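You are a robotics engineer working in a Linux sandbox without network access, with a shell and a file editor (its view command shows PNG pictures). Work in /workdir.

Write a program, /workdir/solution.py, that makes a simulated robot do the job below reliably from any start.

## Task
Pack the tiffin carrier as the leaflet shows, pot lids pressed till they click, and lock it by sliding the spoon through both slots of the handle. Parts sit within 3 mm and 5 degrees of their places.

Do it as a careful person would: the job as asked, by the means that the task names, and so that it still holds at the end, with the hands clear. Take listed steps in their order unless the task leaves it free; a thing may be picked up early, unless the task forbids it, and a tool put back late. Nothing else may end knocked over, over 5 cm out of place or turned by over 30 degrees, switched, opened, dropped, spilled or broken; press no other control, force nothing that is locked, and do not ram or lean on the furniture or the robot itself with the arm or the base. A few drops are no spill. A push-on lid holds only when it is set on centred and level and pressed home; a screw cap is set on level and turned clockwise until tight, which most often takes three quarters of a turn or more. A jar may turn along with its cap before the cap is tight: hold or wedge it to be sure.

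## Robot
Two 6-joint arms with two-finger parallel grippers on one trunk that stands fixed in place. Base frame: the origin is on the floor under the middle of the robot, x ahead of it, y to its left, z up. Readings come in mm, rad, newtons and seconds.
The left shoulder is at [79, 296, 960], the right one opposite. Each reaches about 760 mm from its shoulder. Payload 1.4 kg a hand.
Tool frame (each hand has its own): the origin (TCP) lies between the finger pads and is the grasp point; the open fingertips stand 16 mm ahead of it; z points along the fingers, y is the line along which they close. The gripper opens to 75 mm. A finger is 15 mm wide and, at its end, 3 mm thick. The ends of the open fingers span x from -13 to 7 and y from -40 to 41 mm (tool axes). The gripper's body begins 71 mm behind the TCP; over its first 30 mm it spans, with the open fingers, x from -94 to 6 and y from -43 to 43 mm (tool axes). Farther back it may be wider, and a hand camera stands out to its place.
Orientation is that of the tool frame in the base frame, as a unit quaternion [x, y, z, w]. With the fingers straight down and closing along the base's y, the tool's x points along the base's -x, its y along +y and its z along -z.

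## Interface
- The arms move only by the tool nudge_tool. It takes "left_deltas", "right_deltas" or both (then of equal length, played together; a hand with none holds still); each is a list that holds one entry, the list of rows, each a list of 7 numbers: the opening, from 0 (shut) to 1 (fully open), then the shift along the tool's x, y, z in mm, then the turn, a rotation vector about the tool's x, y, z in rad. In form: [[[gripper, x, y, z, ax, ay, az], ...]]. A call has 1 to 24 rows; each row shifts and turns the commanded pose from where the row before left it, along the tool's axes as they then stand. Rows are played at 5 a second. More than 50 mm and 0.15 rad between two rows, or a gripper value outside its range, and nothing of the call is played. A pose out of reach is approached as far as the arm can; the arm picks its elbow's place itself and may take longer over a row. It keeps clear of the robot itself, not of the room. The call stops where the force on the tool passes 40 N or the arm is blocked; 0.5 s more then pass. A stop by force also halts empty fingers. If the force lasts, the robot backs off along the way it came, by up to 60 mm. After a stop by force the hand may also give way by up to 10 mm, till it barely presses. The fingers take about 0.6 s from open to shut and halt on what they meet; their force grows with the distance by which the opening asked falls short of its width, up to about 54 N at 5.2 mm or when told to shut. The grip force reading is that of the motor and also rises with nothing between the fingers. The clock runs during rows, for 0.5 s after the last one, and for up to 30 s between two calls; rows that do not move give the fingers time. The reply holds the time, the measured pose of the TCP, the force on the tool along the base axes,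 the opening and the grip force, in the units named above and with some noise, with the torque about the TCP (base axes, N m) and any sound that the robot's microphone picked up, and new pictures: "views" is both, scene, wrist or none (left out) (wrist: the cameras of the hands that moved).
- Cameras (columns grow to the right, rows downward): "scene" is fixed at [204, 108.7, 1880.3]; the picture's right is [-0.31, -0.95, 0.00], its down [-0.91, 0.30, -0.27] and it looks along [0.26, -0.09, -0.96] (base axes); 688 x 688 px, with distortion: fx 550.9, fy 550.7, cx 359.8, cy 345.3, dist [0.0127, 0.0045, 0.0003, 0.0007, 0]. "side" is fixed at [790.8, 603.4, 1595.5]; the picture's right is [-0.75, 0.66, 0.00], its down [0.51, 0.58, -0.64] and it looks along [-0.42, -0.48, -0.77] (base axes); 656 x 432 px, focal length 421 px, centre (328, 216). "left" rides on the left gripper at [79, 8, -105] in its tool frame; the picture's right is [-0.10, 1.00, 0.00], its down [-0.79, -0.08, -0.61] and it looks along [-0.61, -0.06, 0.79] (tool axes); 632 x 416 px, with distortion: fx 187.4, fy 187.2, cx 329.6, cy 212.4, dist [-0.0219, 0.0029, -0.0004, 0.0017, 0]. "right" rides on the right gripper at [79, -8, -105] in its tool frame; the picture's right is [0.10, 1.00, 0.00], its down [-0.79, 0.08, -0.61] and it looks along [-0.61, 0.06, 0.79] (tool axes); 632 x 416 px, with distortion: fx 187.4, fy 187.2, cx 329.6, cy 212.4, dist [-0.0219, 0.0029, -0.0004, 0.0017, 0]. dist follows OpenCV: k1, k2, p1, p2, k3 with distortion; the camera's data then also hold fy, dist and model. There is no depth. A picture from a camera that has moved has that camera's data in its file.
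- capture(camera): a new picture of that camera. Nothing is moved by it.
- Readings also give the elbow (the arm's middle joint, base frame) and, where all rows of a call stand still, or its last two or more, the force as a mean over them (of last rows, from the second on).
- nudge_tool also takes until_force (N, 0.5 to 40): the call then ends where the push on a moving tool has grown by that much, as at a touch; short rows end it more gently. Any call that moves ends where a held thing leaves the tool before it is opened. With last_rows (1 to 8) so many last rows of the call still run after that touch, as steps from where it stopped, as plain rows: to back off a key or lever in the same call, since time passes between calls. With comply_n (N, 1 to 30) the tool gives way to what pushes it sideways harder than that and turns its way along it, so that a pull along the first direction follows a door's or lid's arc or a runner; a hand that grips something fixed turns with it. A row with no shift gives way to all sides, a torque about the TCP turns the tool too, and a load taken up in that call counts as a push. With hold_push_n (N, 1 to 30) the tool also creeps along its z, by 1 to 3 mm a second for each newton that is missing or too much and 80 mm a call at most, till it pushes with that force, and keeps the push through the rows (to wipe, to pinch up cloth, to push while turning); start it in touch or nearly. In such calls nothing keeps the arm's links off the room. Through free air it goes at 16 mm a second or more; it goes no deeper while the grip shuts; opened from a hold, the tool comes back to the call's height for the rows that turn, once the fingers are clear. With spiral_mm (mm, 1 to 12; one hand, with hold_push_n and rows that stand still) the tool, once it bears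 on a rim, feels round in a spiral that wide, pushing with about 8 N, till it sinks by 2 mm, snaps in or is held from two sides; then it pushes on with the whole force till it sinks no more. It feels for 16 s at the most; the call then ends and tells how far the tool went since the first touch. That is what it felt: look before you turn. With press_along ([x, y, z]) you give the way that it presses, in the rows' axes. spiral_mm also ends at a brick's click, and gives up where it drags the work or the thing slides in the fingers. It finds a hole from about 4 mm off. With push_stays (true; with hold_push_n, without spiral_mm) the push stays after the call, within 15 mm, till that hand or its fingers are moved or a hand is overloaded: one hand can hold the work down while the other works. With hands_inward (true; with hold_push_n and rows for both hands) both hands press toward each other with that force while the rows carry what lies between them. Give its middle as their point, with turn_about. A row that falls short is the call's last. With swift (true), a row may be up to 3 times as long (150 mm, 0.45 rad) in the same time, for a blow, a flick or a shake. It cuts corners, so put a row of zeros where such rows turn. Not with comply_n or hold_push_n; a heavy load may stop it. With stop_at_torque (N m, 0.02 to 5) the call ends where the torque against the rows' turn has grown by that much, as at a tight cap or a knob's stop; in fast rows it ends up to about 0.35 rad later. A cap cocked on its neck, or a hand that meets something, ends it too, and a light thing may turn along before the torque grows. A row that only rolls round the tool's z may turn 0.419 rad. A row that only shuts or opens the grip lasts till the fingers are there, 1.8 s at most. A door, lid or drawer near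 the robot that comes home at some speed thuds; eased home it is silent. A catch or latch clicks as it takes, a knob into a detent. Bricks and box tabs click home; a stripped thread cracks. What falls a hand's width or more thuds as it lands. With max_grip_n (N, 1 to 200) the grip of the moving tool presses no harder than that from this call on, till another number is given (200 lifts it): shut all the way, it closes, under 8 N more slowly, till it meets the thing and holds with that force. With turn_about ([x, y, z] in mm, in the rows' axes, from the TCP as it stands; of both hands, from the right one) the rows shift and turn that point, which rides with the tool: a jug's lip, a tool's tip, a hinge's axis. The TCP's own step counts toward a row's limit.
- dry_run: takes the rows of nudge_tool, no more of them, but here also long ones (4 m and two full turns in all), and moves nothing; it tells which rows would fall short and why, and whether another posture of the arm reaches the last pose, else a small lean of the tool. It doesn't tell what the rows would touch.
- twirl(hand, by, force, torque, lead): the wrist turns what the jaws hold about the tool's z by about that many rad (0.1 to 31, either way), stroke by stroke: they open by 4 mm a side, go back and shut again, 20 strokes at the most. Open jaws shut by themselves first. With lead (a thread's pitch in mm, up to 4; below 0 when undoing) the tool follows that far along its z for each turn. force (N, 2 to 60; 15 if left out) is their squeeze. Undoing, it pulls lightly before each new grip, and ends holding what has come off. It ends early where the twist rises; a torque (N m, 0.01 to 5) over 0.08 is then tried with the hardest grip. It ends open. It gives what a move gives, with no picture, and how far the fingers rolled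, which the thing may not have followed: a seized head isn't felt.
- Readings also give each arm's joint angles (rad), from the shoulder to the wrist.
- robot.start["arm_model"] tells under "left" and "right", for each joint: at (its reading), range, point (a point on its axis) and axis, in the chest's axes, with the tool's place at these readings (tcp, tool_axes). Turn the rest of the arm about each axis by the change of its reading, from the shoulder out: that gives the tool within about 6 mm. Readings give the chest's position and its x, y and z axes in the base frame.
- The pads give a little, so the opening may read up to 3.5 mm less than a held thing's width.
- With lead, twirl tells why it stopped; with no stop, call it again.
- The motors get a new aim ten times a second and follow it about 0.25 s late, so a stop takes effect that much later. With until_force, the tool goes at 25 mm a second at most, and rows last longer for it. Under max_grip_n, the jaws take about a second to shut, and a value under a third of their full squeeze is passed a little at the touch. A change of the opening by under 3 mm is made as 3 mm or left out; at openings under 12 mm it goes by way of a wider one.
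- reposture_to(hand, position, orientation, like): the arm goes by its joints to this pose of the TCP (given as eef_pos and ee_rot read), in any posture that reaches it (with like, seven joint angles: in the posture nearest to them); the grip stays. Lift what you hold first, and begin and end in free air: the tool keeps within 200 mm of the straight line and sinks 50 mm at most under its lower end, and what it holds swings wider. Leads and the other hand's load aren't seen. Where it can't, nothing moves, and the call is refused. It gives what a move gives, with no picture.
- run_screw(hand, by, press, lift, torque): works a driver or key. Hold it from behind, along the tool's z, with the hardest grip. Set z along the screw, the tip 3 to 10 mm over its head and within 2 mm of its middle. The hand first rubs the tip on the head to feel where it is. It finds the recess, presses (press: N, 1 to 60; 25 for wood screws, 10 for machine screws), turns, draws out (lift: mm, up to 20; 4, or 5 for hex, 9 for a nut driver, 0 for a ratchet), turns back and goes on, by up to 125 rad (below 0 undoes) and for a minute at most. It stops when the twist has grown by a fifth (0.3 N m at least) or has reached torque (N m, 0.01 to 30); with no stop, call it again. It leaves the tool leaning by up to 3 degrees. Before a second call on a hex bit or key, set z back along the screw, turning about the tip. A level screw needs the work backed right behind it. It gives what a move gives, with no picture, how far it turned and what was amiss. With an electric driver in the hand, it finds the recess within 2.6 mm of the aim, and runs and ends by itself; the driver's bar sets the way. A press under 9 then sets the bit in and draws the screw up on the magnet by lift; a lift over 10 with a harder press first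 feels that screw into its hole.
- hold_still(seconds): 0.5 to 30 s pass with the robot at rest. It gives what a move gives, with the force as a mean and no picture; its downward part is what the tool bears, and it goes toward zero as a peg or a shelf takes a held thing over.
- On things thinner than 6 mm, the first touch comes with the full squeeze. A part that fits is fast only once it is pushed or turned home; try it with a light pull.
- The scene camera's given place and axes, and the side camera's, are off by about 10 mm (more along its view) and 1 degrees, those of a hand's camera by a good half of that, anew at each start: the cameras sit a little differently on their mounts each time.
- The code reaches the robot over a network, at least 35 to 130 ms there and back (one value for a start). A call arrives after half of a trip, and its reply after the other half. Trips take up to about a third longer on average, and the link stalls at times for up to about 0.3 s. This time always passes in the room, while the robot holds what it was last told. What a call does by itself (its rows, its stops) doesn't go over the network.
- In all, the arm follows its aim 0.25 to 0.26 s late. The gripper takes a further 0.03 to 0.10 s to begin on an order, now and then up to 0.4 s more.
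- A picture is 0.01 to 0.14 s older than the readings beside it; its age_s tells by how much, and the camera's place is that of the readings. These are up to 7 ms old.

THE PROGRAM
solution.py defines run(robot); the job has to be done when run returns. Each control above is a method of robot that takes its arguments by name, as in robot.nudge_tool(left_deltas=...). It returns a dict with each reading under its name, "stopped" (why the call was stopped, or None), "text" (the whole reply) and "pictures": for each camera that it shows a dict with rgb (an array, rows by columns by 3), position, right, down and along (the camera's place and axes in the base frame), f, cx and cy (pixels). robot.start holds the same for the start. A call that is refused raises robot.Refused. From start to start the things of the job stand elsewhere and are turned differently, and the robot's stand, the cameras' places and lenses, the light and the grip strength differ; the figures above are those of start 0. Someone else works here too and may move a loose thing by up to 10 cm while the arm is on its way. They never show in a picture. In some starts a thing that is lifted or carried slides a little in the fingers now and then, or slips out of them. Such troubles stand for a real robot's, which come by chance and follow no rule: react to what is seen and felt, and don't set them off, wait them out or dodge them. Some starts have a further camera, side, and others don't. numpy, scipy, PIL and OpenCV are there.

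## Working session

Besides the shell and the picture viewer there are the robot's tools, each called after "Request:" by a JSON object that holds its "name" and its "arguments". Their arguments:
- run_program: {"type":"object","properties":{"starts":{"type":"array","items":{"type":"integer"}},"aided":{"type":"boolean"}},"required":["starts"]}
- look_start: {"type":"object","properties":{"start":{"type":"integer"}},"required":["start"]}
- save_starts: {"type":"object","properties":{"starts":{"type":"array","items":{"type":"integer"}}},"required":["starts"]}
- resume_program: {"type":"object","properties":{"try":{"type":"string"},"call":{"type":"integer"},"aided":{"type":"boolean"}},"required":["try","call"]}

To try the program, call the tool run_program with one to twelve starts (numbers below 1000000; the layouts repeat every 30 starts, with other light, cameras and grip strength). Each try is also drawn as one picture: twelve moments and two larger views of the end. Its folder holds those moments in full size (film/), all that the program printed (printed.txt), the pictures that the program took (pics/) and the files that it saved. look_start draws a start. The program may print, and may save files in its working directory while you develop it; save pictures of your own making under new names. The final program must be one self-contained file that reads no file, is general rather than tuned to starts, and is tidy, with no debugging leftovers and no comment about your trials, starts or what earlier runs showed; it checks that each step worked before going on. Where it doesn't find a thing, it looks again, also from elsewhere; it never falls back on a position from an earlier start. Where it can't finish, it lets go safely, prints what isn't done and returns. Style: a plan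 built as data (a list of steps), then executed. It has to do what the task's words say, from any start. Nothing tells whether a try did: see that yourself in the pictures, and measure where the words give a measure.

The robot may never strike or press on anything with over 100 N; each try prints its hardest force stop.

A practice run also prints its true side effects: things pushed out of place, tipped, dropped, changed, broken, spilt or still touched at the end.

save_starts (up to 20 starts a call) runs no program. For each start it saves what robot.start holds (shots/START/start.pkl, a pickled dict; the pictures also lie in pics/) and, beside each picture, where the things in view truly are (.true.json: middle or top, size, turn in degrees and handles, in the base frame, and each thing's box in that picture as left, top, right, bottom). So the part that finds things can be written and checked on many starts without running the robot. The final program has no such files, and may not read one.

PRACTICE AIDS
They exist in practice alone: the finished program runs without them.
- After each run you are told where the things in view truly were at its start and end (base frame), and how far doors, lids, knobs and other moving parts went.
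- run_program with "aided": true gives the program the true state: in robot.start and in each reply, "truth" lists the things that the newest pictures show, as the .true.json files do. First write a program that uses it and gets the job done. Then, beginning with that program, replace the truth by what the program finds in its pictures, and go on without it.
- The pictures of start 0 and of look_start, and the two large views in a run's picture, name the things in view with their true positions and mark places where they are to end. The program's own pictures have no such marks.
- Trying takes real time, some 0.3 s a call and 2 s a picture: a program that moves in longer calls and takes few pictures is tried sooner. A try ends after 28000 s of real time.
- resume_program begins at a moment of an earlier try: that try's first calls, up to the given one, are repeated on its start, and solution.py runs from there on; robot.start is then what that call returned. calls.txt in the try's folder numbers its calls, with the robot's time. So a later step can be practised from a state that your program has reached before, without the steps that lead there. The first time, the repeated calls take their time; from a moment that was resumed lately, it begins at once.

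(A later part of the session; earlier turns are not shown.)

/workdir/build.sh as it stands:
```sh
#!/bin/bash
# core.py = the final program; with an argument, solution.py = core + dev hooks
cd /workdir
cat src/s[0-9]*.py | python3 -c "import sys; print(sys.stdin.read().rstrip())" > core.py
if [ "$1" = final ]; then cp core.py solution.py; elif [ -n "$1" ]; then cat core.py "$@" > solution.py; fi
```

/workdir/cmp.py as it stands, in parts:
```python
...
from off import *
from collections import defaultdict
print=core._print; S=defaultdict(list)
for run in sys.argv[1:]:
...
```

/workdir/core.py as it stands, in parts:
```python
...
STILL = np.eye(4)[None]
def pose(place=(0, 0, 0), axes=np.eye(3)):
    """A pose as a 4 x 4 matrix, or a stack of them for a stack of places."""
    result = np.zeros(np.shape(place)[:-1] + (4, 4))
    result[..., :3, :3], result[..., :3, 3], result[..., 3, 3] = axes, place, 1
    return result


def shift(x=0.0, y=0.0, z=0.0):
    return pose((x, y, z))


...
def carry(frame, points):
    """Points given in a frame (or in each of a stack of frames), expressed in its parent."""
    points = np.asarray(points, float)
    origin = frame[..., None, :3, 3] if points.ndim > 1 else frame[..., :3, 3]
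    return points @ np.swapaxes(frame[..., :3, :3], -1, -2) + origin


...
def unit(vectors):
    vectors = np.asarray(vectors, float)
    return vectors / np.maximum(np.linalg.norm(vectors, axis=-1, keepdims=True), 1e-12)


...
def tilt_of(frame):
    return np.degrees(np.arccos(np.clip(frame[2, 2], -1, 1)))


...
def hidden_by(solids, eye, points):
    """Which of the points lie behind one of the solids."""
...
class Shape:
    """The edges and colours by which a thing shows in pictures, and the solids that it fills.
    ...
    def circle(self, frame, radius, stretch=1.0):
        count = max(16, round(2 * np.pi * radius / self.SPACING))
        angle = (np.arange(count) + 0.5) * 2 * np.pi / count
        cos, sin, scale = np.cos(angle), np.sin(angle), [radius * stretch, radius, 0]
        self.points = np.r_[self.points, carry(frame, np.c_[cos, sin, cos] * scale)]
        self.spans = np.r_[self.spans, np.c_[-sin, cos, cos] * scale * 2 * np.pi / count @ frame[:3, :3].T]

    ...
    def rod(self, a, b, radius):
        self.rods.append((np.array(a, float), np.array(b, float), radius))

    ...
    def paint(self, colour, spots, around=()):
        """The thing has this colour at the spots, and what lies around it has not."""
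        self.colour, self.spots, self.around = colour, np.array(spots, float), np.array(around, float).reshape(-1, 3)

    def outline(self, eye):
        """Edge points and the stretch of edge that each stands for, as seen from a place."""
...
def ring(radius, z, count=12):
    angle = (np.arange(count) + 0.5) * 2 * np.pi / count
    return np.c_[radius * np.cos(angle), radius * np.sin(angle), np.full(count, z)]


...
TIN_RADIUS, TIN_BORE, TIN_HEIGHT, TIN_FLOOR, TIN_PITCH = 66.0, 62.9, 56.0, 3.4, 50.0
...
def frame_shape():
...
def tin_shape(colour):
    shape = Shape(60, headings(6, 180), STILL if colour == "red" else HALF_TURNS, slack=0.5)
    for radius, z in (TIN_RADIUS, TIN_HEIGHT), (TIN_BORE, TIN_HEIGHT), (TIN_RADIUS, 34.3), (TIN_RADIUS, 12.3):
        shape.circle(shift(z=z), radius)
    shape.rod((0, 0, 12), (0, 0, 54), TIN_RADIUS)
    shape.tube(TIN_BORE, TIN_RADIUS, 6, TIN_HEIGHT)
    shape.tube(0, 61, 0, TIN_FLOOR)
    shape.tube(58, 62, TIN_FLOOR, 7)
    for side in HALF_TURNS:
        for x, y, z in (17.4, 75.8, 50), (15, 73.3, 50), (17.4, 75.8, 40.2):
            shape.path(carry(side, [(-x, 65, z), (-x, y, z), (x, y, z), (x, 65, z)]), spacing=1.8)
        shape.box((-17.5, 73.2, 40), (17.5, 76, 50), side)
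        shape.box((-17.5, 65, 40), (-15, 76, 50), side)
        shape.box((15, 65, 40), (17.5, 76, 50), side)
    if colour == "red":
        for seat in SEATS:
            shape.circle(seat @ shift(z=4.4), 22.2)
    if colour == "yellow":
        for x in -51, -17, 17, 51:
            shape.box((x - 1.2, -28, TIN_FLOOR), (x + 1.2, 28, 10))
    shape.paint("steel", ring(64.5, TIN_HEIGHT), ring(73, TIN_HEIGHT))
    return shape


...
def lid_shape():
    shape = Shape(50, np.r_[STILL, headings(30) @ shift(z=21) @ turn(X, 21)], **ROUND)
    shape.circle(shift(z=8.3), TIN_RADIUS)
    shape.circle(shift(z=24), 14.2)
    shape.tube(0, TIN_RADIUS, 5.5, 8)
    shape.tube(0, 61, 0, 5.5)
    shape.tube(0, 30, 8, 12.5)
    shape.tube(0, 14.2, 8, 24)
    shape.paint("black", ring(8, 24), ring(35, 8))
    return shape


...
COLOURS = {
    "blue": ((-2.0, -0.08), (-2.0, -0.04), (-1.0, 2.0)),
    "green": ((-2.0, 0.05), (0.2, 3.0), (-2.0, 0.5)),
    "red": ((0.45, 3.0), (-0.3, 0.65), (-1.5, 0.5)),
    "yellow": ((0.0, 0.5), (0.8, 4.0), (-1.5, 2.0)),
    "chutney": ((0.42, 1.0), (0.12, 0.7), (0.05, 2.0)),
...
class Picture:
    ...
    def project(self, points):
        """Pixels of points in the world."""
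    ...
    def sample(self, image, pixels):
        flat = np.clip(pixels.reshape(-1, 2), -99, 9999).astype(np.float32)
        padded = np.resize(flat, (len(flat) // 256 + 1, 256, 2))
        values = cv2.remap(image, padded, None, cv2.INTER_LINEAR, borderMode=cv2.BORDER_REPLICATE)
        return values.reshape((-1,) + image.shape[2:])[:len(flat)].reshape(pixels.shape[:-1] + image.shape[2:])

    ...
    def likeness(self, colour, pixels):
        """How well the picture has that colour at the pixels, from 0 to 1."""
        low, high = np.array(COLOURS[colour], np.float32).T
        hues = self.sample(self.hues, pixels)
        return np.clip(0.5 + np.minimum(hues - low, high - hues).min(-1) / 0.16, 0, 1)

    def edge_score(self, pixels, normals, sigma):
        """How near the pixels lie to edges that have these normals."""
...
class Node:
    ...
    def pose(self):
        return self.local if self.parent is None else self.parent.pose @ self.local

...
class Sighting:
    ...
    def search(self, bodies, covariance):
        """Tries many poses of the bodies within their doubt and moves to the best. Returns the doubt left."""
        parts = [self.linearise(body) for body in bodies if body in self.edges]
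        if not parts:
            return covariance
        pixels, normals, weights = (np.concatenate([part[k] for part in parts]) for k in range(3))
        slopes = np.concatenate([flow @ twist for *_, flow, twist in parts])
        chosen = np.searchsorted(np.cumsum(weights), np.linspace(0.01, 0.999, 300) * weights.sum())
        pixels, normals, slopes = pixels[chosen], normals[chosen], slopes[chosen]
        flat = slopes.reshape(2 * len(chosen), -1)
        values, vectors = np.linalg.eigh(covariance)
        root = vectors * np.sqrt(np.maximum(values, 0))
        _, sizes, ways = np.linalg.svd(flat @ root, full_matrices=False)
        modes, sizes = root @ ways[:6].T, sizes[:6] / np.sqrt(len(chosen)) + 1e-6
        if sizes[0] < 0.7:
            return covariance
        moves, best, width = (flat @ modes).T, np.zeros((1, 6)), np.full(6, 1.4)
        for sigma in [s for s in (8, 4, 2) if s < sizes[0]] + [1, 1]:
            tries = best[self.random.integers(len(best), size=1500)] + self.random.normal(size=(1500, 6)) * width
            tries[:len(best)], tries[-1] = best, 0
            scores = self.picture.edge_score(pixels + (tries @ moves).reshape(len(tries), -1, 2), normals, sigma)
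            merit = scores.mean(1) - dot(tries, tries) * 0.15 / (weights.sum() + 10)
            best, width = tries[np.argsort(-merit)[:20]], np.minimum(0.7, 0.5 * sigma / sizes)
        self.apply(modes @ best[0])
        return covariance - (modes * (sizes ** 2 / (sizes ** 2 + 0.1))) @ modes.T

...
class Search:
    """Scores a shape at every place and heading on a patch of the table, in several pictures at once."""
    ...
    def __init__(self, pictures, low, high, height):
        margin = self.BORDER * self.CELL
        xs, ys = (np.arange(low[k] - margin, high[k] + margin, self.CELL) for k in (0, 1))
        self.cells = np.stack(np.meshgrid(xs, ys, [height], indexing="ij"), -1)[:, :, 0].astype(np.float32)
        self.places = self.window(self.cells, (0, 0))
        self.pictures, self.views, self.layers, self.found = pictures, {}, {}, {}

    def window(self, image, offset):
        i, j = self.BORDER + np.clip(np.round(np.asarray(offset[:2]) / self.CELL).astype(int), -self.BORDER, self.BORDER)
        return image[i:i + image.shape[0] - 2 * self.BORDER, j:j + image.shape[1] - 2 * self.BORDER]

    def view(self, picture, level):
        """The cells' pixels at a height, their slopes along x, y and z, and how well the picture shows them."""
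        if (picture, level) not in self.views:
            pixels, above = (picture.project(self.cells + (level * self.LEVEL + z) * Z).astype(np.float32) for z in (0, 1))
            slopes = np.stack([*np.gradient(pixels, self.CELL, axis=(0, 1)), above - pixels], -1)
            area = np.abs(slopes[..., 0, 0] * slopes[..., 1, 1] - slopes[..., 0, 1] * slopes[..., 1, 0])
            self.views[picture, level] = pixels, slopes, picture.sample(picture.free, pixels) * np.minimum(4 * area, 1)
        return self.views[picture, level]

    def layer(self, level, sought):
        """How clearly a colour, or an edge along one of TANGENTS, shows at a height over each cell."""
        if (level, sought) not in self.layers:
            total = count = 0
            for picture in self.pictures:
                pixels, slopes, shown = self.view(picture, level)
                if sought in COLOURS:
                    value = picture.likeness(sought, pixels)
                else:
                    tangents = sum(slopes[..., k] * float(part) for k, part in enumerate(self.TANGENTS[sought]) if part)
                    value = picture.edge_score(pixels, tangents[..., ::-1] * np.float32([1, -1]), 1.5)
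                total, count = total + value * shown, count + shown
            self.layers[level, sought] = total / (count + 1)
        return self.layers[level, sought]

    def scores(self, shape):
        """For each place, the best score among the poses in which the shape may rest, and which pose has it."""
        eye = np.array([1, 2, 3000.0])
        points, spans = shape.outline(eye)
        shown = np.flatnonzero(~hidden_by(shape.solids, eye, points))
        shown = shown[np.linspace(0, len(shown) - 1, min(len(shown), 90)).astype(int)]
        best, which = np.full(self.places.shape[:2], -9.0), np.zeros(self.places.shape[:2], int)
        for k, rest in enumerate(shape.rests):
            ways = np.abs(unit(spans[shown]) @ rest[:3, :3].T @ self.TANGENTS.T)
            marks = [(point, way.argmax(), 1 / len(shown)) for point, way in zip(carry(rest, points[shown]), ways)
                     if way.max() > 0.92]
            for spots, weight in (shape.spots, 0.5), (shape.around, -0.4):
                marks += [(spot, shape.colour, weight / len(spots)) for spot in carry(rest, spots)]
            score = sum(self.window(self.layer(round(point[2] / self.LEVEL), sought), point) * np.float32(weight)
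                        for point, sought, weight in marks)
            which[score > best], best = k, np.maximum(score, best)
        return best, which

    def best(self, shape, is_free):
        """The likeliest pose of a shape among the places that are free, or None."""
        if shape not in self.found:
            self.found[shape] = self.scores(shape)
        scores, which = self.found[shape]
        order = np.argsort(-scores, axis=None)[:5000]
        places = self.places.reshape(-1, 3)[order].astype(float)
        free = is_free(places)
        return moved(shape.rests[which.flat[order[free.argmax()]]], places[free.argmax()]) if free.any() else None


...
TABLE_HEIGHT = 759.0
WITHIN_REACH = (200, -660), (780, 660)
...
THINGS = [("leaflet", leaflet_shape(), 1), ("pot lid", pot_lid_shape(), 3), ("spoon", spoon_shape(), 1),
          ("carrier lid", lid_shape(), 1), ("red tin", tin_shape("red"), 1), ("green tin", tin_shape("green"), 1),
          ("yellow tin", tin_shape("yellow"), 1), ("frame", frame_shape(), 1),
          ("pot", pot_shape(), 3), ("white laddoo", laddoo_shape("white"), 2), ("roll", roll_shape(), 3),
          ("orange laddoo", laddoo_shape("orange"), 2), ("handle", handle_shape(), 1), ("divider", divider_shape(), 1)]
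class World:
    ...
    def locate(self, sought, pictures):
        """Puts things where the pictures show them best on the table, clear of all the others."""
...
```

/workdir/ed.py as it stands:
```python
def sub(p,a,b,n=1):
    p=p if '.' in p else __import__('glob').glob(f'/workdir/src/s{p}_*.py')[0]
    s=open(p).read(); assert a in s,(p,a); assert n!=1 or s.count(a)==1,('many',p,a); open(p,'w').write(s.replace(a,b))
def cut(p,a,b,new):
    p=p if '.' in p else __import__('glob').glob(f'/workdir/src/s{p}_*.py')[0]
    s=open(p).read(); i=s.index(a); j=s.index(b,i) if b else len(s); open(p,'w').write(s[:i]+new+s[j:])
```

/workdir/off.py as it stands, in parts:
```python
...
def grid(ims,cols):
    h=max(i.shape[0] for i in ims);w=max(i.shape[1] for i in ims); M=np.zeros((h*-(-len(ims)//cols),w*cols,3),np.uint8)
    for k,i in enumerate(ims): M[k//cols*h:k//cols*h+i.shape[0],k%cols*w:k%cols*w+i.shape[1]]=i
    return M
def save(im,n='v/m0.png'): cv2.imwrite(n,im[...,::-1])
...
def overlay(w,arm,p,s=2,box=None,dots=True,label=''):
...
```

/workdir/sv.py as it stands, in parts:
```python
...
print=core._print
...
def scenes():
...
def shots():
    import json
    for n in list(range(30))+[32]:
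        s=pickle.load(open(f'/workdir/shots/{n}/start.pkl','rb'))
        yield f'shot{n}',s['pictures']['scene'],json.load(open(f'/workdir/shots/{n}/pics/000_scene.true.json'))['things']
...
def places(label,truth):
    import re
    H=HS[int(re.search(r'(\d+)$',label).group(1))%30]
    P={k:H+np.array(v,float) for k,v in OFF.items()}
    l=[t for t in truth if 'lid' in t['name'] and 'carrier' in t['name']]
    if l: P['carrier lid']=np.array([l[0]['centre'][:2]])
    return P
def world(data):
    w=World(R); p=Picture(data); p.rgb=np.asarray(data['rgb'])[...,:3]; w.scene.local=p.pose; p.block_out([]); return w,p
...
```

```bash
cd /workdir && sed -n 95,276p src/s1*.py
```

```text
def adjoint(frame):
    """Maps a small motion in the frame's own axes to a twist about the world's origin."""
    result = np.zeros((6, 6))
    result[:3, :3] = result[3:, 3:] = frame[:3, :3]
    result[:3, 3:] = np.cross(frame[:3, 3], frame[:3, :3].T).T
    return result


def pointing(heading, pitch, roll=0.0):
    """A tool that points down, leaned forward by pitch and sideways by roll, then turned to a heading."""
    return turn(Z, heading) @ turn(X, roll) @ turn(Y, 180 - pitch)


# ---------------------------------------------------------------- shapes

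@dataclass
class Solid:
    """A box (half sizes) or a tube along z (inner radius, outer radius, half height), padded all round."""
    frame: np.ndarray
    is_tube: bool
    size: np.ndarray
    padding: float = 0.0

    def placed(self, frame):
        return Solid(frame @ self.frame, self.is_tube, self.size, self.padding)

    def half_extent(self):
        return (self.size[[1, 1, 2]] if self.is_tube else self.size) + self.padding

    @cached_property
    def bounds(self):
        """The middle and the half sizes of an upright box around the solid."""
        return self.frame[:3, 3], np.abs(self.frame[:3, :3]) @ self.half_extent()

    def distance(self, points):
        """How far points lie outside of the solid (negative inside)."""
        local = (points - self.frame[:3, 3]) @ self.frame[:3, :3]
        if self.is_tube:
            inner, outer, half = self.size
            radius = np.hypot(local[:, 0], local[:, 1])
            across = np.maximum(radius - outer, inner - radius) if inner else radius - outer
            beyond = np.c_[across, np.abs(local[:, 2]) - half]
        else:
            beyond = np.abs(local) - self.size
        return np.linalg.norm(np.maximum(beyond, 0), axis=1) + np.minimum(beyond.max(1), 0) - self.padding

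    def hides(self, eye, points):
        """Which points lie behind the solid, seen from the eye."""
        start = (eye - self.frame[:3, 3]) @ self.frame[:3, :3]
        way = (points - eye) @ self.frame[:3, :3] + 1e-9
        half = np.maximum(self.size + 0.68 * self.padding - 0.25, 0.05)
        ends = (np.stack([-half, half])[:, None] - start) / way
        enter, leave = np.maximum(ends.min(0), 0), np.minimum(ends.max(0), 1)
        if not self.is_tube:
            return enter.max(1) < leave.min(1)

        def crossings(radius):
            a, b = dot(way[:, :2], way[:, :2]), way[:, :2] @ start[:2]
            root = np.sqrt(np.maximum(b * b - a * (start[:2] @ start[:2] - radius ** 2), 0))
            return (-b - root) / a, (-b + root) / a

        first, last = crossings(half[1])
        enter, leave = np.maximum(enter[:, 2], first), np.minimum(leave[:, 2], last)
        first, last = crossings(self.size[0] + 0.25 if self.size[0] else 0)
        return (enter < leave) & ~((enter >= first) & (leave <= last))

    def balls(self):
        """Points with radii that stand for the solid when it is carried past other things."""
        def spread(half):
            return np.linspace(-half, half, int(np.ceil(half / 5)) + 1)

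        if self.is_tube:
            radius, angles = self.size[1], np.linspace(0, 2 * np.pi, int(self.size[1] * 0.6) + 2)[1:]
            points = [(radius * np.cos(a), radius * np.sin(a), z) for a in angles for z in spread(self.size[2])]
        else:
            points = list(product(*map(spread, self.size)))
        return np.c_[carry(self.frame, points), np.full(len(points), self.padding)]


def hidden_by(solids, eye, points):
    """Which of the points lie behind one of the solids."""
    hidden = np.zeros(len(points), bool)
    length = np.linalg.norm(points - eye, axis=1)
    sight = (points - eye) / length[:, None]
    for solid in solids:
        way, reach = solid.frame[:3, 3] - eye, np.linalg.norm(solid.half_extent())
        along = sight @ way
        near = np.flatnonzero((way @ way - along ** 2 < reach ** 2) & (along < length + reach) & ~hidden)
        if len(near):
            hidden[near] = solid.hides(eye, points[near])
    return hidden


class Shape:
    """The edges and colours by which a thing shows in pictures, and the solids that it fills.

    No other thing on the table can come within `radius` of its origin. `rests` are the poses in which it
    is sought there, `turns` leave it as it is, and `shown` tells which of its six motions can be seen.
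    `slack` tells how readily it shifts between the fingers.
    """

    SPACING = 2.5

    def __init__(self, radius=0.0, rests=STILL, turns=STILL, shown=(1, 1, 1, 1, 1, 1), slack=1.0):
        self.radius, self.rests, self.turns, self.shown, self.slack = radius, rests, turns, np.array(shown), slack
        self.points = np.zeros((0, 3))
        self.spans = np.zeros((0, 3))
        self.rods = []
        self.globes = []
        self.solids = []
        self.colour = None
        self.spots = self.around = np.zeros((0, 3))

    def path(self, corners, closed=False, spacing=SPACING):
        corners = np.asarray(corners, float)
        if closed:
            corners = np.r_[corners, corners[:1]]
        for a, b in zip(corners[:-1], corners[1:]):
            count = max(1, round(np.linalg.norm(b - a) / spacing))
            self.points = np.r_[self.points, a + np.outer((np.arange(count) + 0.5) / count, b - a)]
            self.spans = np.r_[self.spans, np.tile((b - a) / count, (count, 1))]

    def circle(self, frame, radius, stretch=1.0):
        count = max(16, round(2 * np.pi * radius / self.SPACING))
        angle = (np.arange(count) + 0.5) * 2 * np.pi / count
        cos, sin, scale = np.cos(angle), np.sin(angle), [radius * stretch, radius, 0]
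        self.points = np.r_[self.points, carry(frame, np.c_[cos, sin, cos] * scale)]
        self.spans = np.r_[self.spans, np.c_[-sin, cos, cos] * scale * 2 * np.pi / count @ frame[:3, :3].T]

    def rectangle(self, frame, half_x, half_y, spacing=SPACING):
        corners = np.array([[-1, -1, 0], [1, -1, 0], [1, 1, 0], [-1, 1, 0]]) * [half_x, half_y, 0]
        self.path(carry(frame, corners), closed=True, spacing=spacing)

    def rod(self, a, b, radius):
        self.rods.append((np.array(a, float), np.array(b, float), radius))

    def box(self, low, high, frame=np.eye(4)):
        low, high = np.array(low, float), np.array(high, float)
        self.solids.append(Solid(frame @ pose((low + high) / 2), False, np.abs(high - low) / 2))

    def tube(self, inner, outer, low, high, frame=np.eye(4), padding=0.0):
        size = np.array([inner, outer, (high - low) / 2])
        self.solids.append(Solid(frame @ shift(z=(low + high) / 2), True, size, padding))

    def paint(self, colour, spots, around=()):
        """The thing has this colour at the spots, and what lies around it has not."""
        self.colour, self.spots, self.around = colour, np.array(spots, float), np.array(around, float).reshape(-1, 3)

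    def outline(self, eye):
        """Edge points and the stretch of edge that each stands for, as seen from a place."""
        points, spans = [self.points], [self.spans]
        for a, b, radius in self.rods:
            axis = unit(b - a)
            out = eye - a - axis * ((eye - a) @ axis)
            if np.linalg.norm(out) < 1.05 * radius:
                continue
            cos = radius / np.linalg.norm(out)
            count = max(1, round(np.linalg.norm(b - a) / self.SPACING))
            middle = a + np.outer((np.arange(count) + 0.5) / count, b - a)
            for sin in np.sqrt(1 - cos ** 2) * np.array([-1, 1]):
                points.append(middle + radius * (cos * unit(out) + sin * np.cross(axis, unit(out))))
                spans.append(np.tile((b - a) / count, (count, 1)))
        for centre, radius in self.globes:
            out = unit(eye - centre)
            cos = min(0.9, radius / np.linalg.norm(eye - centre))
            sin = np.sqrt(1 - cos ** 2)
            u = unit(np.cross(out, [0.31, 0.83, 0.02]))
            v = np.cross(out, u)
            angle = np.arange(48)[:, None] * np.pi / 24
            rim = centre + radius * (cos * out + sin * (np.cos(angle) * u + np.sin(angle) * v))
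            points.append(rim[rim[:, 2] > 0])
            spans.append(radius * sin * np.pi / 24 * (np.cos(angle) * v - np.sin(angle) * u)[rim[:, 2] > 0])
        return np.concatenate(points), np.concatenate(spans)


def ring(radius, z, count=12):
    angle = (np.arange(count) + 0.5) * 2 * np.pi / count
    return np.c_[radius * np.cos(angle), radius * np.sin(angle), np.full(count, z)]
```

```bash
cd /workdir && export OMP_NUM_THREADS=1; cat > t.py <<'EOF'
from sv import *
ims=[]
for label,data,truth in scenes():
    if label.split('_')[1] in('start59','start38','start35','start7','start55','start52'):
        im=np.asarray(data['rgb'])[230:520,50:430,:3].copy(); im=cv2.resize(im,None,fx=1.6,fy=1.6,interpolation=cv2.INTER_CUBIC); cv2.putText(im,label,(3,14),0,.5,(255,0,0)); ims.append(im)
save(grid(ims,3))
EOF
python3 t.py
```

```text
(no output)
```

View /workdir/v/m0.png

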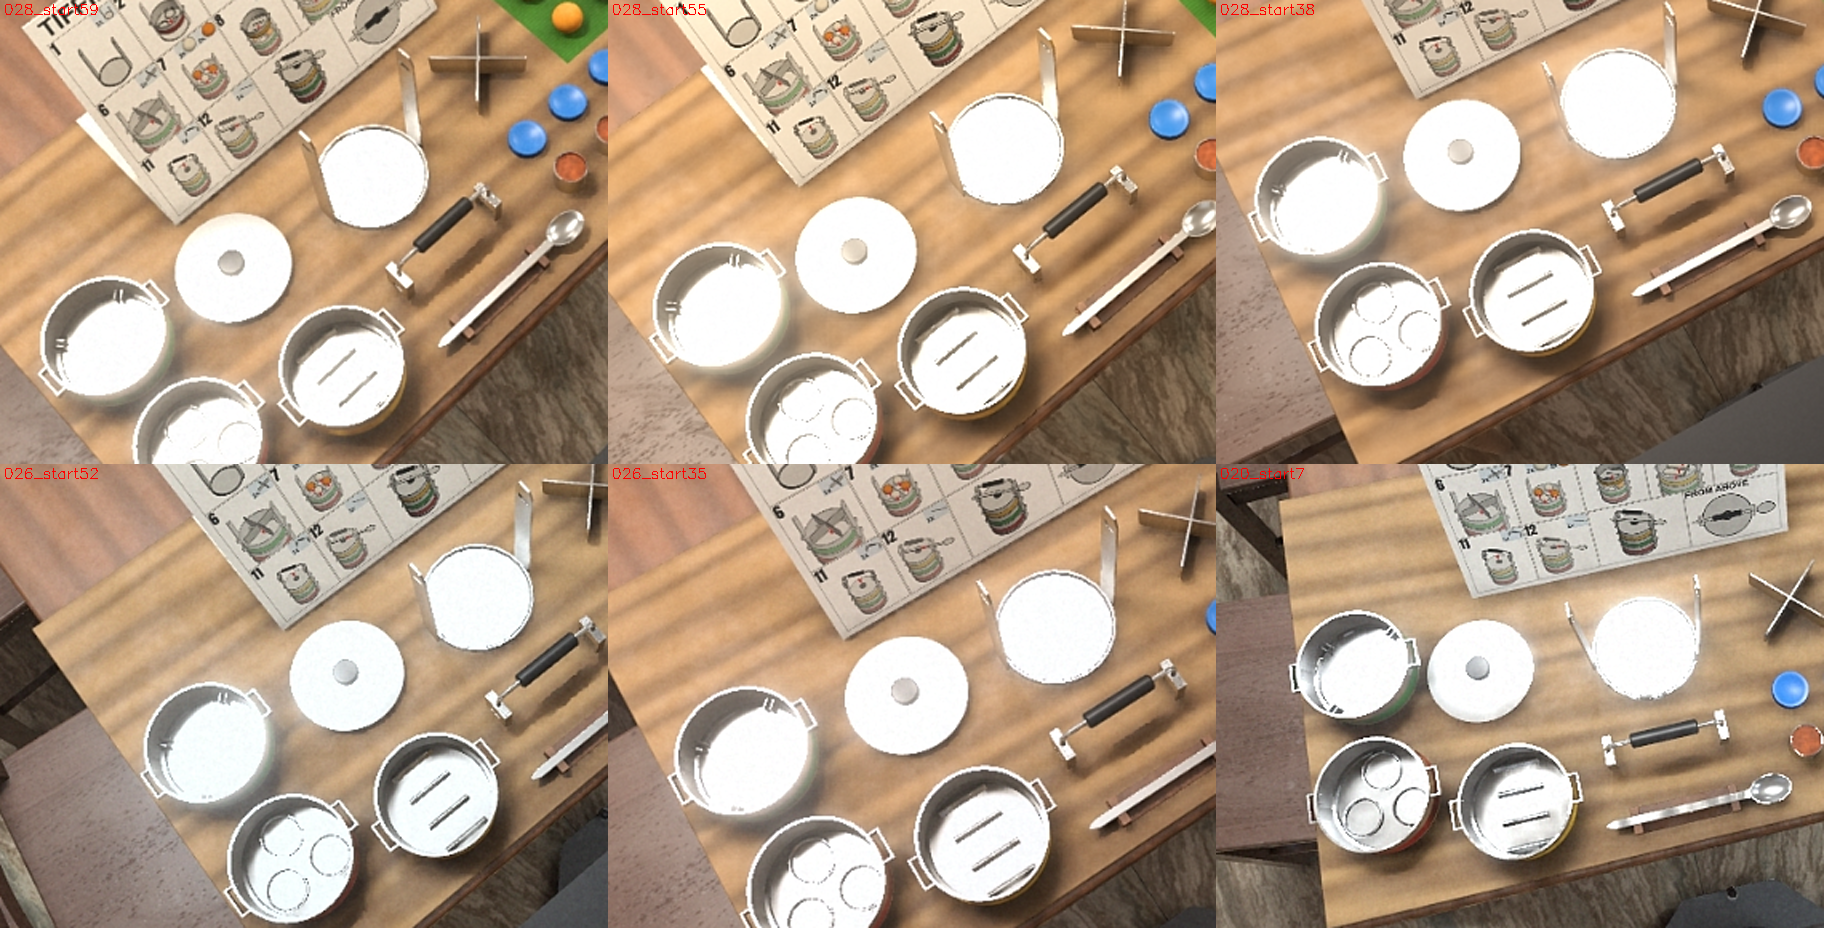

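```bash
cd /workdir && export OMP_NUM_THREADS=1; cat > t.py <<'EOF'
from sv import *
big=['carrier lid','red tin','green tin','yellow tin','frame']
def part(shape,keep):
    s=Shape(shape.radius,shape.rests); m=keep(shape.points); s.points,s.spans,s.solids=shape.points[m],shape.spans[m],shape.solids; return s
r=lambda P:np.hypot(P[:,0],P[:,1])
lid=lid_shape(); lid.rests=STILL; tin=tin_shape('green'); fr=frame_shape()
def col(c,spots):
    s=Shape(1); s.circle(shift(),1); s.paint(c,spots); return s
V={'knob':part(lid,lambda P:r(P)<20),'lidrim':part(lid,lambda P:r(P)>20),'lugs':part(tin,lambda P:r(P)>66.5),'rim':part(tin,lambda P:r(P)<66.5),'straps':part(fr,lambda P:P[:,2]>8),'base':part(fr,lambda P:P[:,2]<8)}
for label,data,truth in scenes():
    w,p=world(data); P=places(label,truth)
    S=Search([p],*WITHIN_REACH,TABLE_HEIGHT); txt=''
    full={'knob':lid_shape(),'lugs':tin,'straps':fr}
    for n in ('knob','lugs','straps'):
        sc,wh=S.scores(V[n]); rim,_=S.scores(V[{'knob':'lidrim','lugs':'rim','straps':'base'}[n]]); txt+=' | '+n[:5]
        for m in big:
            d=np.linalg.norm(S.places[...,:2]-P[m][0],axis=-1); k=np.argmax(np.where(d<45,sc+rim,-9)); txt+=' %2.0f/%2.0f'%(100*sc.flat[k],100*rim.flat[k])
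    print(label,txt,flush=True)
EOF
python3 t.py
```

```text
028_start59  | knob 41/36 -2/22 -1/25 -3/24 -0/30 | lugs -2/33 27/20 23/26 28/28  5/26 | strap  6/21  7/10  5/12  5/16 16/28
028_start55  | knob 31/35 -0/24 -0/23 -3/29 -0/29 | lugs -0/29 26/24 23/21 35/25  1/25 | strap  7/24  6/15  4/13  5/17 17/25
028_start46  | knob 24/31  6/21  2/22  0/17 -0/19 | lugs  3/28 20/28 14/28 25/25  6/15 | strap  3/24 11/12  4/15  6/16 17/14
028_start38  | knob 32/28 13/ 2 -0/ 9 -3/23  0/31 | lugs -2/32 23/23 25/20 31/22  6/28 | strap  5/15  8/ 8  7/ 7  5/16 22/20
028_start34  | knob 35/32 -3/26 -2/28 -2/26 -0/30 | lugs -1/29 24/26 20/28 28/25  6/22 | strap  5/24  4/16  3/15  8/11 19/28
028_start33  | knob 41/11 -3/30  0/32 -4/32 -0/28 | lugs  9/15 23/30 22/30 28/28  0/29 | strap  6/17  5/19  2/22  3/20 22/26
028_start32  | knob 44/32  4/29  1/32 -2/29 -0/23 | lugs -1/23 23/27 24/30 22/25  7/17 | strap  5/32  2/21  4/21  5/21 16/26
026_start52  | knob 32/37  3/24 -1/21 -3/24 -0/28 | lugs -1/30 26/28 23/26 28/25  9/20 | strap  7/25  5/16  2/14  6/19 17/25
026_start43  | knob 35/16  1/28  1/31 -1/23 -0/23 | lugs 12/19 24/32 15/30 30/30  1/23 | strap  3/16 13/ 8  3/21  7/16 16/17
026_start39  | knob 40/36 -4/20  3/15 -4/23 -0/26 | lugs  8/27 30/24 25/27 35/25  3/22 | strap  7/22  4/16  2/15  5/15 15/26
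026_start37  | knob 32/36  2/27 -3/25 -3/28  0/26 | lugs -0/31 25/26 23/27 26/27  2/26 | strap  8/27  4/17  5/14  6/19 21/21
026_start35  | knob 25/29 13/ 1  5/ 5 -3/17 -0/25 | lugs -2/28 27/19 22/19 26/21 10/16 | strap  7/10  4/15  3/10  4/15 19/23
026_start31  | knob 39/28 -0/31 -3/32  2/26  0/22 | lugs  4/22 17/31 16/31 28/27  5/18 | strap  2/21  6/19  6/18  3/17 17/19
026_start30  | knob 29/17  2/18 -1/18 -0/22 -0/31 | lugs  4/25 23/26 27/21 27/27  3/27 | strap  7/11  7/20  7/14 13/14 13/29
025_start22  | knob 40/31 -0/28 -0/31 -4/28 -0/23 | lugs -1/26 22/25 33/28 27/23  3/19 | strap  8/28  8/21  9/19  8/24 16/25
025_start2  | knob 37/40 13/21 -1/27 -4/24  0/27 | lugs -1/28 22/27 29/29 25/27  2/22 | strap  6/32  4/14  5/16  4/18 11/27
025_start13  | knob 38/12  6/27  1/31 -3/25  0/17 | lugs 12/18 28/29 21/33 28/27  1/18 | strap  2/17  7/13  4/19  6/16 12/13
024_start9  | knob 33/32  7/15 -1/15  7/19  0/28 | lugs -2/34 27/26 31/19 29/26  2/28 | strap  5/16 10/18  8/12 11/21 23/21
024_start3  | knob 33/17  2/26 -0/10 -2/28  0/22 | lugs 13/16 21/30 13/31 25/28  1/22 | strap  3/16 11/17  3/11  5/18 19/19
024_start0  | knob 35/12  3/17  4/17 -2/23  0/27 | lugs 10/22 28/25 25/27 29/27  1/27 | strap  4/16  9/13  2/14  8/19 21/22
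020_start7  | knob 28/30  6/15  9/10  4/10 -0/17 | lugs  1/27 29/24 24/22 25/22  5/19 | strap  5/18  9/13  6/11 11/11 21/10
020_start5  | knob 39/38  5/21 -0/18  4/15 -0/26 | lugs -1/28 24/25 28/25 30/25  1/22 | strap  9/26  6/20  6/15  7/20 23/21
020_start18  | knob 34/15  5/23 -0/27  1/25 -0/28 | lugs 10/21 24/24 27/27 29/25  6/26 | strap  9/12  6/16  3/18  8/16 18/27
020_start14  | knob 38/37  1/27 -2/33 -4/30 -0/24 | lugs 19/-0 28/29 25/27 23/29  6/ 7 | strap  4/30  6/18  6/20  6/17 16/25
020_start1  | knob 29/30  7/13  4/14 -1/17  0/24 | lugs -2/31 26/21 22/23 25/22  0/26 | strap  6/18 10/14  4/14  9/13 20/18
```

```bash
cd /workdir && export OMP_NUM_THREADS=1; cp -r src src_old5; cat ed.py; cat > t.py <<'EOF'
from ed import *
cut('6','    def view(self, picture, level):','    def best(self','''    def view(self, picture, level):
        """The cells' pixels at a height, their slopes along x, y and z, and how well the picture shows them."""
        pixels, above = (picture.project(self.cells + np.float32((level * self.LEVEL + z) * Z)).astype(np.float32) for z in (0, 1))
        slopes = np.stack([*np.gradient(pixels, self.CELL, axis=(0, 1)), above - pixels], -1)
        area = np.abs(slopes[..., 0, 0] * slopes[..., 1, 1] - slopes[..., 0, 1] * slopes[..., 1, 0])
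        return picture, pixels, slopes, picture.sample(picture.free, pixels) * np.minimum(4 * area, 1)

    def layer(self, views, sought):
        """How clearly a colour, or an edge along one of TANGENTS, shows over each cell in the views of one height."""
        total = count = 0
        for picture, pixels, slopes, shown in views:
            if sought in COLOURS:
                value = picture.likeness(sought, pixels)
            else:
                tangents = sum(slopes[..., k] * float(part) for k, part in enumerate(self.TANGENTS[sought]) if part)
                value = picture.edge_score(pixels, tangents[..., ::-1] * np.float32([1, -1]), 1.5)
            total, count = total + value * shown, count + shown
        return (total / (count + 1)).astype(np.float32)

    def marks(self, shape):
        """What is to show of a shape, by level and by colour or tangent: in which rest, where, and with what weight."""
        eye, marks = np.array([1, 2, 3000.0]), defaultdict(lambda: defaultdict(list))
        points, spans = shape.outline(eye)
        shown = np.flatnonzero(~hidden_by(shape.solids, eye, points))
        shown = shown[evenly(np.where(shown < shape.plain, 0.3, 1), min(len(shown), 90))]
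        for k, rest in enumerate(shape.rests):
            ways = np.abs(unit(spans[shown]) @ rest[:3, :3].T @ self.TANGENTS.T)
            own = [(point, way.argmax(), 1 / len(shown)) for point, way in zip(carry(rest, points[shown]), ways) if way.max() > 0.92]
            for spots, weight in (shape.spots, 0.5), (shape.around, -0.4):
                own += [(spot, shape.colour, weight / len(spots)) for spot in carry(rest, spots)]
            for point, sought, weight in own:
                marks[round(point[2] / self.LEVEL)][sought].append((k, point, np.float32(weight)))
        return marks

    def scores(self, shape):
        """For each place, the best score among the poses in which the shape may rest, and which pose has it."""
        scores = np.zeros((len(shape.rests),) + self.places.shape[:2], np.float32)
        for level, by_kind in self.marks(shape).items():
            views = [self.view(picture, level) for picture in self.pictures]
            for sought, marks in by_kind.items():
                layer = self.layer(views, sought)
                for k, point, weight in marks:
                    scores[k] += weight * self.window(layer, point)
        return scores.max(0), scores.argmax(0)

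''')
sub('6','self.pictures, self.views, self.layers, self.found = pictures, {}, {}, {}','self.pictures, self.found = pictures, {}')
sub('1','''    `slack` tells how readily it shifts between the fingers.''','''    `slack` tells how readily it shifts between the fingers. Its first `plain` points are a rim that others have too.''')
sub('1','''        self.colour = None
''','''        self.plain, self.colour = 0, None
''')
sub('2','''    shape.rod((0, 0, 12), (0, 0, 54), TIN_RADIUS)
''','''    shape.plain = len(shape.points)
    shape.rod((0, 0, 12), (0, 0, 54), TIN_RADIUS)
''')
sub('2','''    shape.circle(shift(z=24), 14.2)
''','''    shape.plain = len(shape.points)
    shape.circle(shift(z=24), 14.2)
''')
sub('5','chosen = np.searchsorted(np.cumsum(weights), np.linspace(0.01, 0.999, 300) * weights.sum())','chosen = evenly(weights, 300)')
sub('1','def adjoint(frame):','''def evenly(weights, count):
    """So many indices, spread in proportion to the weights."""
    return np.searchsorted(np.cumsum(weights), (np.arange(count) + 0.5) / count * weights.sum())


def adjoint(frame):''')
EOF
python3 t.py; sed -n 1,95p src/s1*.py
```

```text
def sub(p,a,b,n=1):
    p=p if '.' in p else __import__('glob').glob(f'/workdir/src/s{p}_*.py')[0]
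    s=open(p).read(); assert a in s,(p,a); assert n!=1 or s.count(a)==1,('many',p,a); open(p,'w').write(s.replace(a,b))
def cut(p,a,b,new):
    p=p if '.' in p else __import__('glob').glob(f'/workdir/src/s{p}_*.py')[0]
    s=open(p).read(); i=s.index(a); j=s.index(b,i) if b else len(s); open(p,'w').write(s[:i]+new+s[j:])
"""Packs the tiffin carrier as its leaflet shows and locks it with the spoon.

Every part is known by its shape. The program finds the parts in its pictures, keeps one estimate of
where they, the hands and the cameras truly are, and works through PLAN step by step. Lengths are in mm.
"""
from dataclasses import dataclass, replace
from functools import cached_property, lru_cache, partial
from itertools import permutations, product

import cv2
import numpy as np
from scipy.sparse.csgraph import dijkstra
from scipy.spatial.transform import Rotation

# ---------------------------------------------------------------- geometry

X, Y, Z = np.eye(3)
STILL = np.eye(4)[None]


def pose(place=(0, 0, 0), axes=np.eye(3)):
    """A pose as a 4 x 4 matrix, or a stack of them for a stack of places."""
    result = np.zeros(np.shape(place)[:-1] + (4, 4))
    result[..., :3, :3], result[..., :3, 3], result[..., 3, 3] = axes, place, 1
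    return result


def shift(x=0.0, y=0.0, z=0.0):
    return pose((x, y, z))


def turn(axis, degrees):
    return from_vector(np.r_[0, 0, 0, axis * np.radians(degrees)])


def from_vector(six):
    """The pose of a shift and a rotation vector."""
    axes = Rotation.from_rotvec(six[..., 3:].reshape(-1, 3)).as_matrix()
    return pose(six[..., :3], axes.reshape(six.shape[:-1] + (3, 3)))


def to_vector(frame):
    return np.r_[frame[:3, 3], Rotation.from_matrix(frame[:3, :3]).as_rotvec()]


def inverse(frame):
    return np.linalg.inv(frame)


def carry(frame, points):
    """Points given in a frame (or in each of a stack of frames), expressed in its parent."""
    points = np.asarray(points, float)
    origin = frame[..., None, :3, 3] if points.ndim > 1 else frame[..., :3, 3]
    return points @ np.swapaxes(frame[..., :3, :3], -1, -2) + origin


def moved(frame, offset):
    """The frame, shifted along its parent's axes."""
    return pose(offset) @ frame


def unit(vectors):
    vectors = np.asarray(vectors, float)
    return vectors / np.maximum(np.linalg.norm(vectors, axis=-1, keepdims=True), 1e-12)


def dot(a, b):
    return (a * b).sum(-1)


def yaw_of(frame):
    return np.degrees(np.arctan2(frame[1, 0] - frame[0, 1], frame[0, 0] + frame[1, 1]))


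def tilt_of(frame):
    return np.degrees(np.arccos(np.clip(frame[2, 2], -1, 1)))


def apart(a, b):
    """The distance and the angle in degrees between two poses."""
    six = to_vector(inverse(a) @ b)
    return np.linalg.norm(six[:3]), np.degrees(np.linalg.norm(six[3:]))


def between(a, b, step, degrees):
    """Even steps on the straight way from pose a (left out) to pose b."""
    distance, angle = apart(a, b)
    count = int(max(1, np.ceil(distance / step), np.ceil(angle / degrees)))
    return a @ from_vector(np.outer(np.arange(1, count + 1) / count, to_vector(inverse(a) @ b)))


def headings(step, span=360):
    """Turns about z, a step apart, that cover a span of degrees."""
    return np.array([turn(Z, angle) for angle in np.arange(-span / 2, span / 2, step)])
```

```bash
cd /workdir && export OMP_NUM_THREADS=1; python3 - <<'EOF'
from ed import *
sub('1','from dataclasses import','from collections import defaultdict\nfrom dataclasses import')
EOF
./build.sh; cat > sv2.py <<'EOF'
from sv import *
import resource
mode=sys.argv[1]
if 'S' in mode:
    L=[s for n,s,_ in THINGS if n=='carrier lid'][0]; L.paint('steel',ring(45,8),ring(76,8))
for label,data,truth in (scenes() if 'r' in mode else shots()):
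    w,p=world(data); P=places(label,truth); t=time.time()
    w.locate(w.bodies,[p]); t=time.time()-t
    pts=[(b,b.pose[:2,3]) for b in w.bodies if b.name in P]
    def near(b): return np.concatenate([P[n] for n in P if n==b.name or n.endswith('tin') and b.name.endswith('tin')])
    err={b:near(b)[np.linalg.norm(near(b)-x,axis=1).argmin()]-x for b,x in pts}; m=np.median(list(err.values()),0)
    print(label,'%.1fs'%t,m.round(),[(b.name,int(np.linalg.norm(e-m))) for b,e in err.items() if np.linalg.norm(e-m)>14],'lid tilt %.0f'%tilt_of(w['carrier lid'].pose),[t['tilt'] for t in truth if t['name']=='carrier lid'],flush=True)
print(resource.getrusage(resource.RUSAGE_SELF).ru_maxrss//1000,'MB')
EOF
(python3 sv2.py r > /tmp/a.txt &  python3 sv2.py rS > /tmp/b.txt; wait); cat /tmp/a.txt /tmp/b.txt
```

```text
028_start59 8.2s [  2. -19.] [] lid tilt 0 [0]
028_start55 9.5s [-6. -8.] [] lid tilt 0 [0]
028_start46 7.9s [7. 5.] [] lid tilt 0 [0]
028_start38 8.6s [-30.  -4.] [('roll', 55), ('roll', 54)] lid tilt 0 [0]
028_start34 9.3s [ 5. 20.] [] lid tilt 0 [0]
028_start33 8.7s [ 9. 14.] [] lid tilt 21 [21]
028_start32 8.2s [ 9. -3.] [] lid tilt 0 [0]
026_start52 8.7s [15. 26.] [] lid tilt 0 [0]
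026_start43 8.2s [16. 14.] [] lid tilt 21 [21]
026_start39 8.1s [ -4. -21.] [] lid tilt 0 [0]
026_start37 8.6s [12. -6.] [] lid tilt 0 [0]
026_start35 8.0s [-28.   8.] [('carrier lid', 168), ('yellow tin', 166), ('white laddoo', 61), ('roll', 49), ('roll', 47), ('orange laddoo', 61)] lid tilt 21 [0]
026_start31 8.1s [-13.  -4.] [] lid tilt 0 [0]
026_start30 8.0s [-12.   3.] [('roll', 313)] lid tilt 21 [21]
025_start22 8.1s [10. 16.] [] lid tilt 0 [0]
025_start2 8.3s [ 10. -24.] [] lid tilt 0 [0]
025_start13 8.0s [-1. -8.] [] lid tilt 21 [21]
024_start9 8.1s [-1. -3.] [] lid tilt 0 [0]
024_start3 8.0s [-25.  -9.] [('roll', 48), ('roll', 49)] lid tilt 21 [21]
024_start0 9.1s [ 8. -8.] [] lid tilt 21 [21]
020_start7 8.6s [ 5. -2.] [] lid tilt 0 [0]
020_start5 8.3s [  5. -15.] [('roll', 231)] lid tilt 0 [0]
020_start18 8.3s [9. 8.] [] lid tilt 21 [21]
020_start14 8.2s [26. -7.] [] lid tilt 0 [0]
020_start1 8.6s [ 17. -15.] [] lid tilt 0 [0]
309 MB
028_start59 8.9s [  2. -19.] [] lid tilt 0 [0]
028_start55 8.9s [-6. -8.] [] lid tilt 0 [0]
028_start46 8.1s [7. 5.] [] lid tilt 0 [0]
028_start38 8.4s [-30.  -4.] [('roll', 55), ('roll', 54)] lid tilt 0 [0]
028_start34 8.8s [ 5. 20.] [] lid tilt 0 [0]
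028_start33 8.6s [ 9. 14.] [] lid tilt 21 [21]
028_start32 8.5s [ 9. -3.] [] lid tilt 0 [0]
026_start52 8.2s [15. 26.] [] lid tilt 0 [0]
026_start43 8.6s [16. 14.] [] lid tilt 21 [21]
026_start39 8.4s [ -4. -21.] [] lid tilt 0 [0]
026_start37 8.4s [12. -6.] [] lid tilt 0 [0]
026_start35 8.8s [-29.   7.] [('white laddoo', 62), ('roll', 50), ('roll', 48), ('orange laddoo', 62)] lid tilt 0 [0]
026_start31 8.2s [-13.  -4.] [] lid tilt 0 [0]
026_start30 7.9s [-12.   3.] [('roll', 313)] lid tilt 21 [21]
025_start22 8.1s [10. 16.] [] lid tilt 0 [0]
025_start2 8.3s [ 10. -24.] [] lid tilt 0 [0]
025_start13 8.0s [-1. -8.] [] lid tilt 21 [21]
024_start9 8.2s [-1. -3.] [] lid tilt 0 [0]
024_start3 7.9s [-25.  -9.] [('roll', 48), ('roll', 49)] lid tilt 21 [21]
024_start0 8.6s [ 8. -8.] [] lid tilt 21 [21]
020_start7 8.3s [ 5. -2.] [] lid tilt 0 [0]
020_start5 7.9s [  5. -15.] [('roll', 231)] lid tilt 0 [0]
020_start18 8.3s [9. 8.] [] lid tilt 21 [21]
020_start14 8.7s [26. -7.] [] lid tilt 0 [0]
020_start1 8.7s [ 17. -15.] [] lid tilt 0 [0]
307 MB
```

```bash
cd /workdir && export OMP_NUM_THREADS=1; python3 - <<'EOF'
from ed import *
sub('2','shape.paint("black", ring(8, 24), ring(35, 8))','shape.paint("steel", ring(45, 8), ring(76, 8))')
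EOF
./build.sh; cat > t.py <<'EOF'
from sv import *
ims=[]
for label,data,truth in scenes():
    if label in('028_start38','026_start35','024_start3','026_start30','020_start5'):
        w,p=world(data); w.locate(w.bodies,[p]); ims.append(overlay(w,None,p,2,(388,150,688,450),label=label))
save(grid(ims,3))
EOF
python3 t.py
```

```text
(no output)
```

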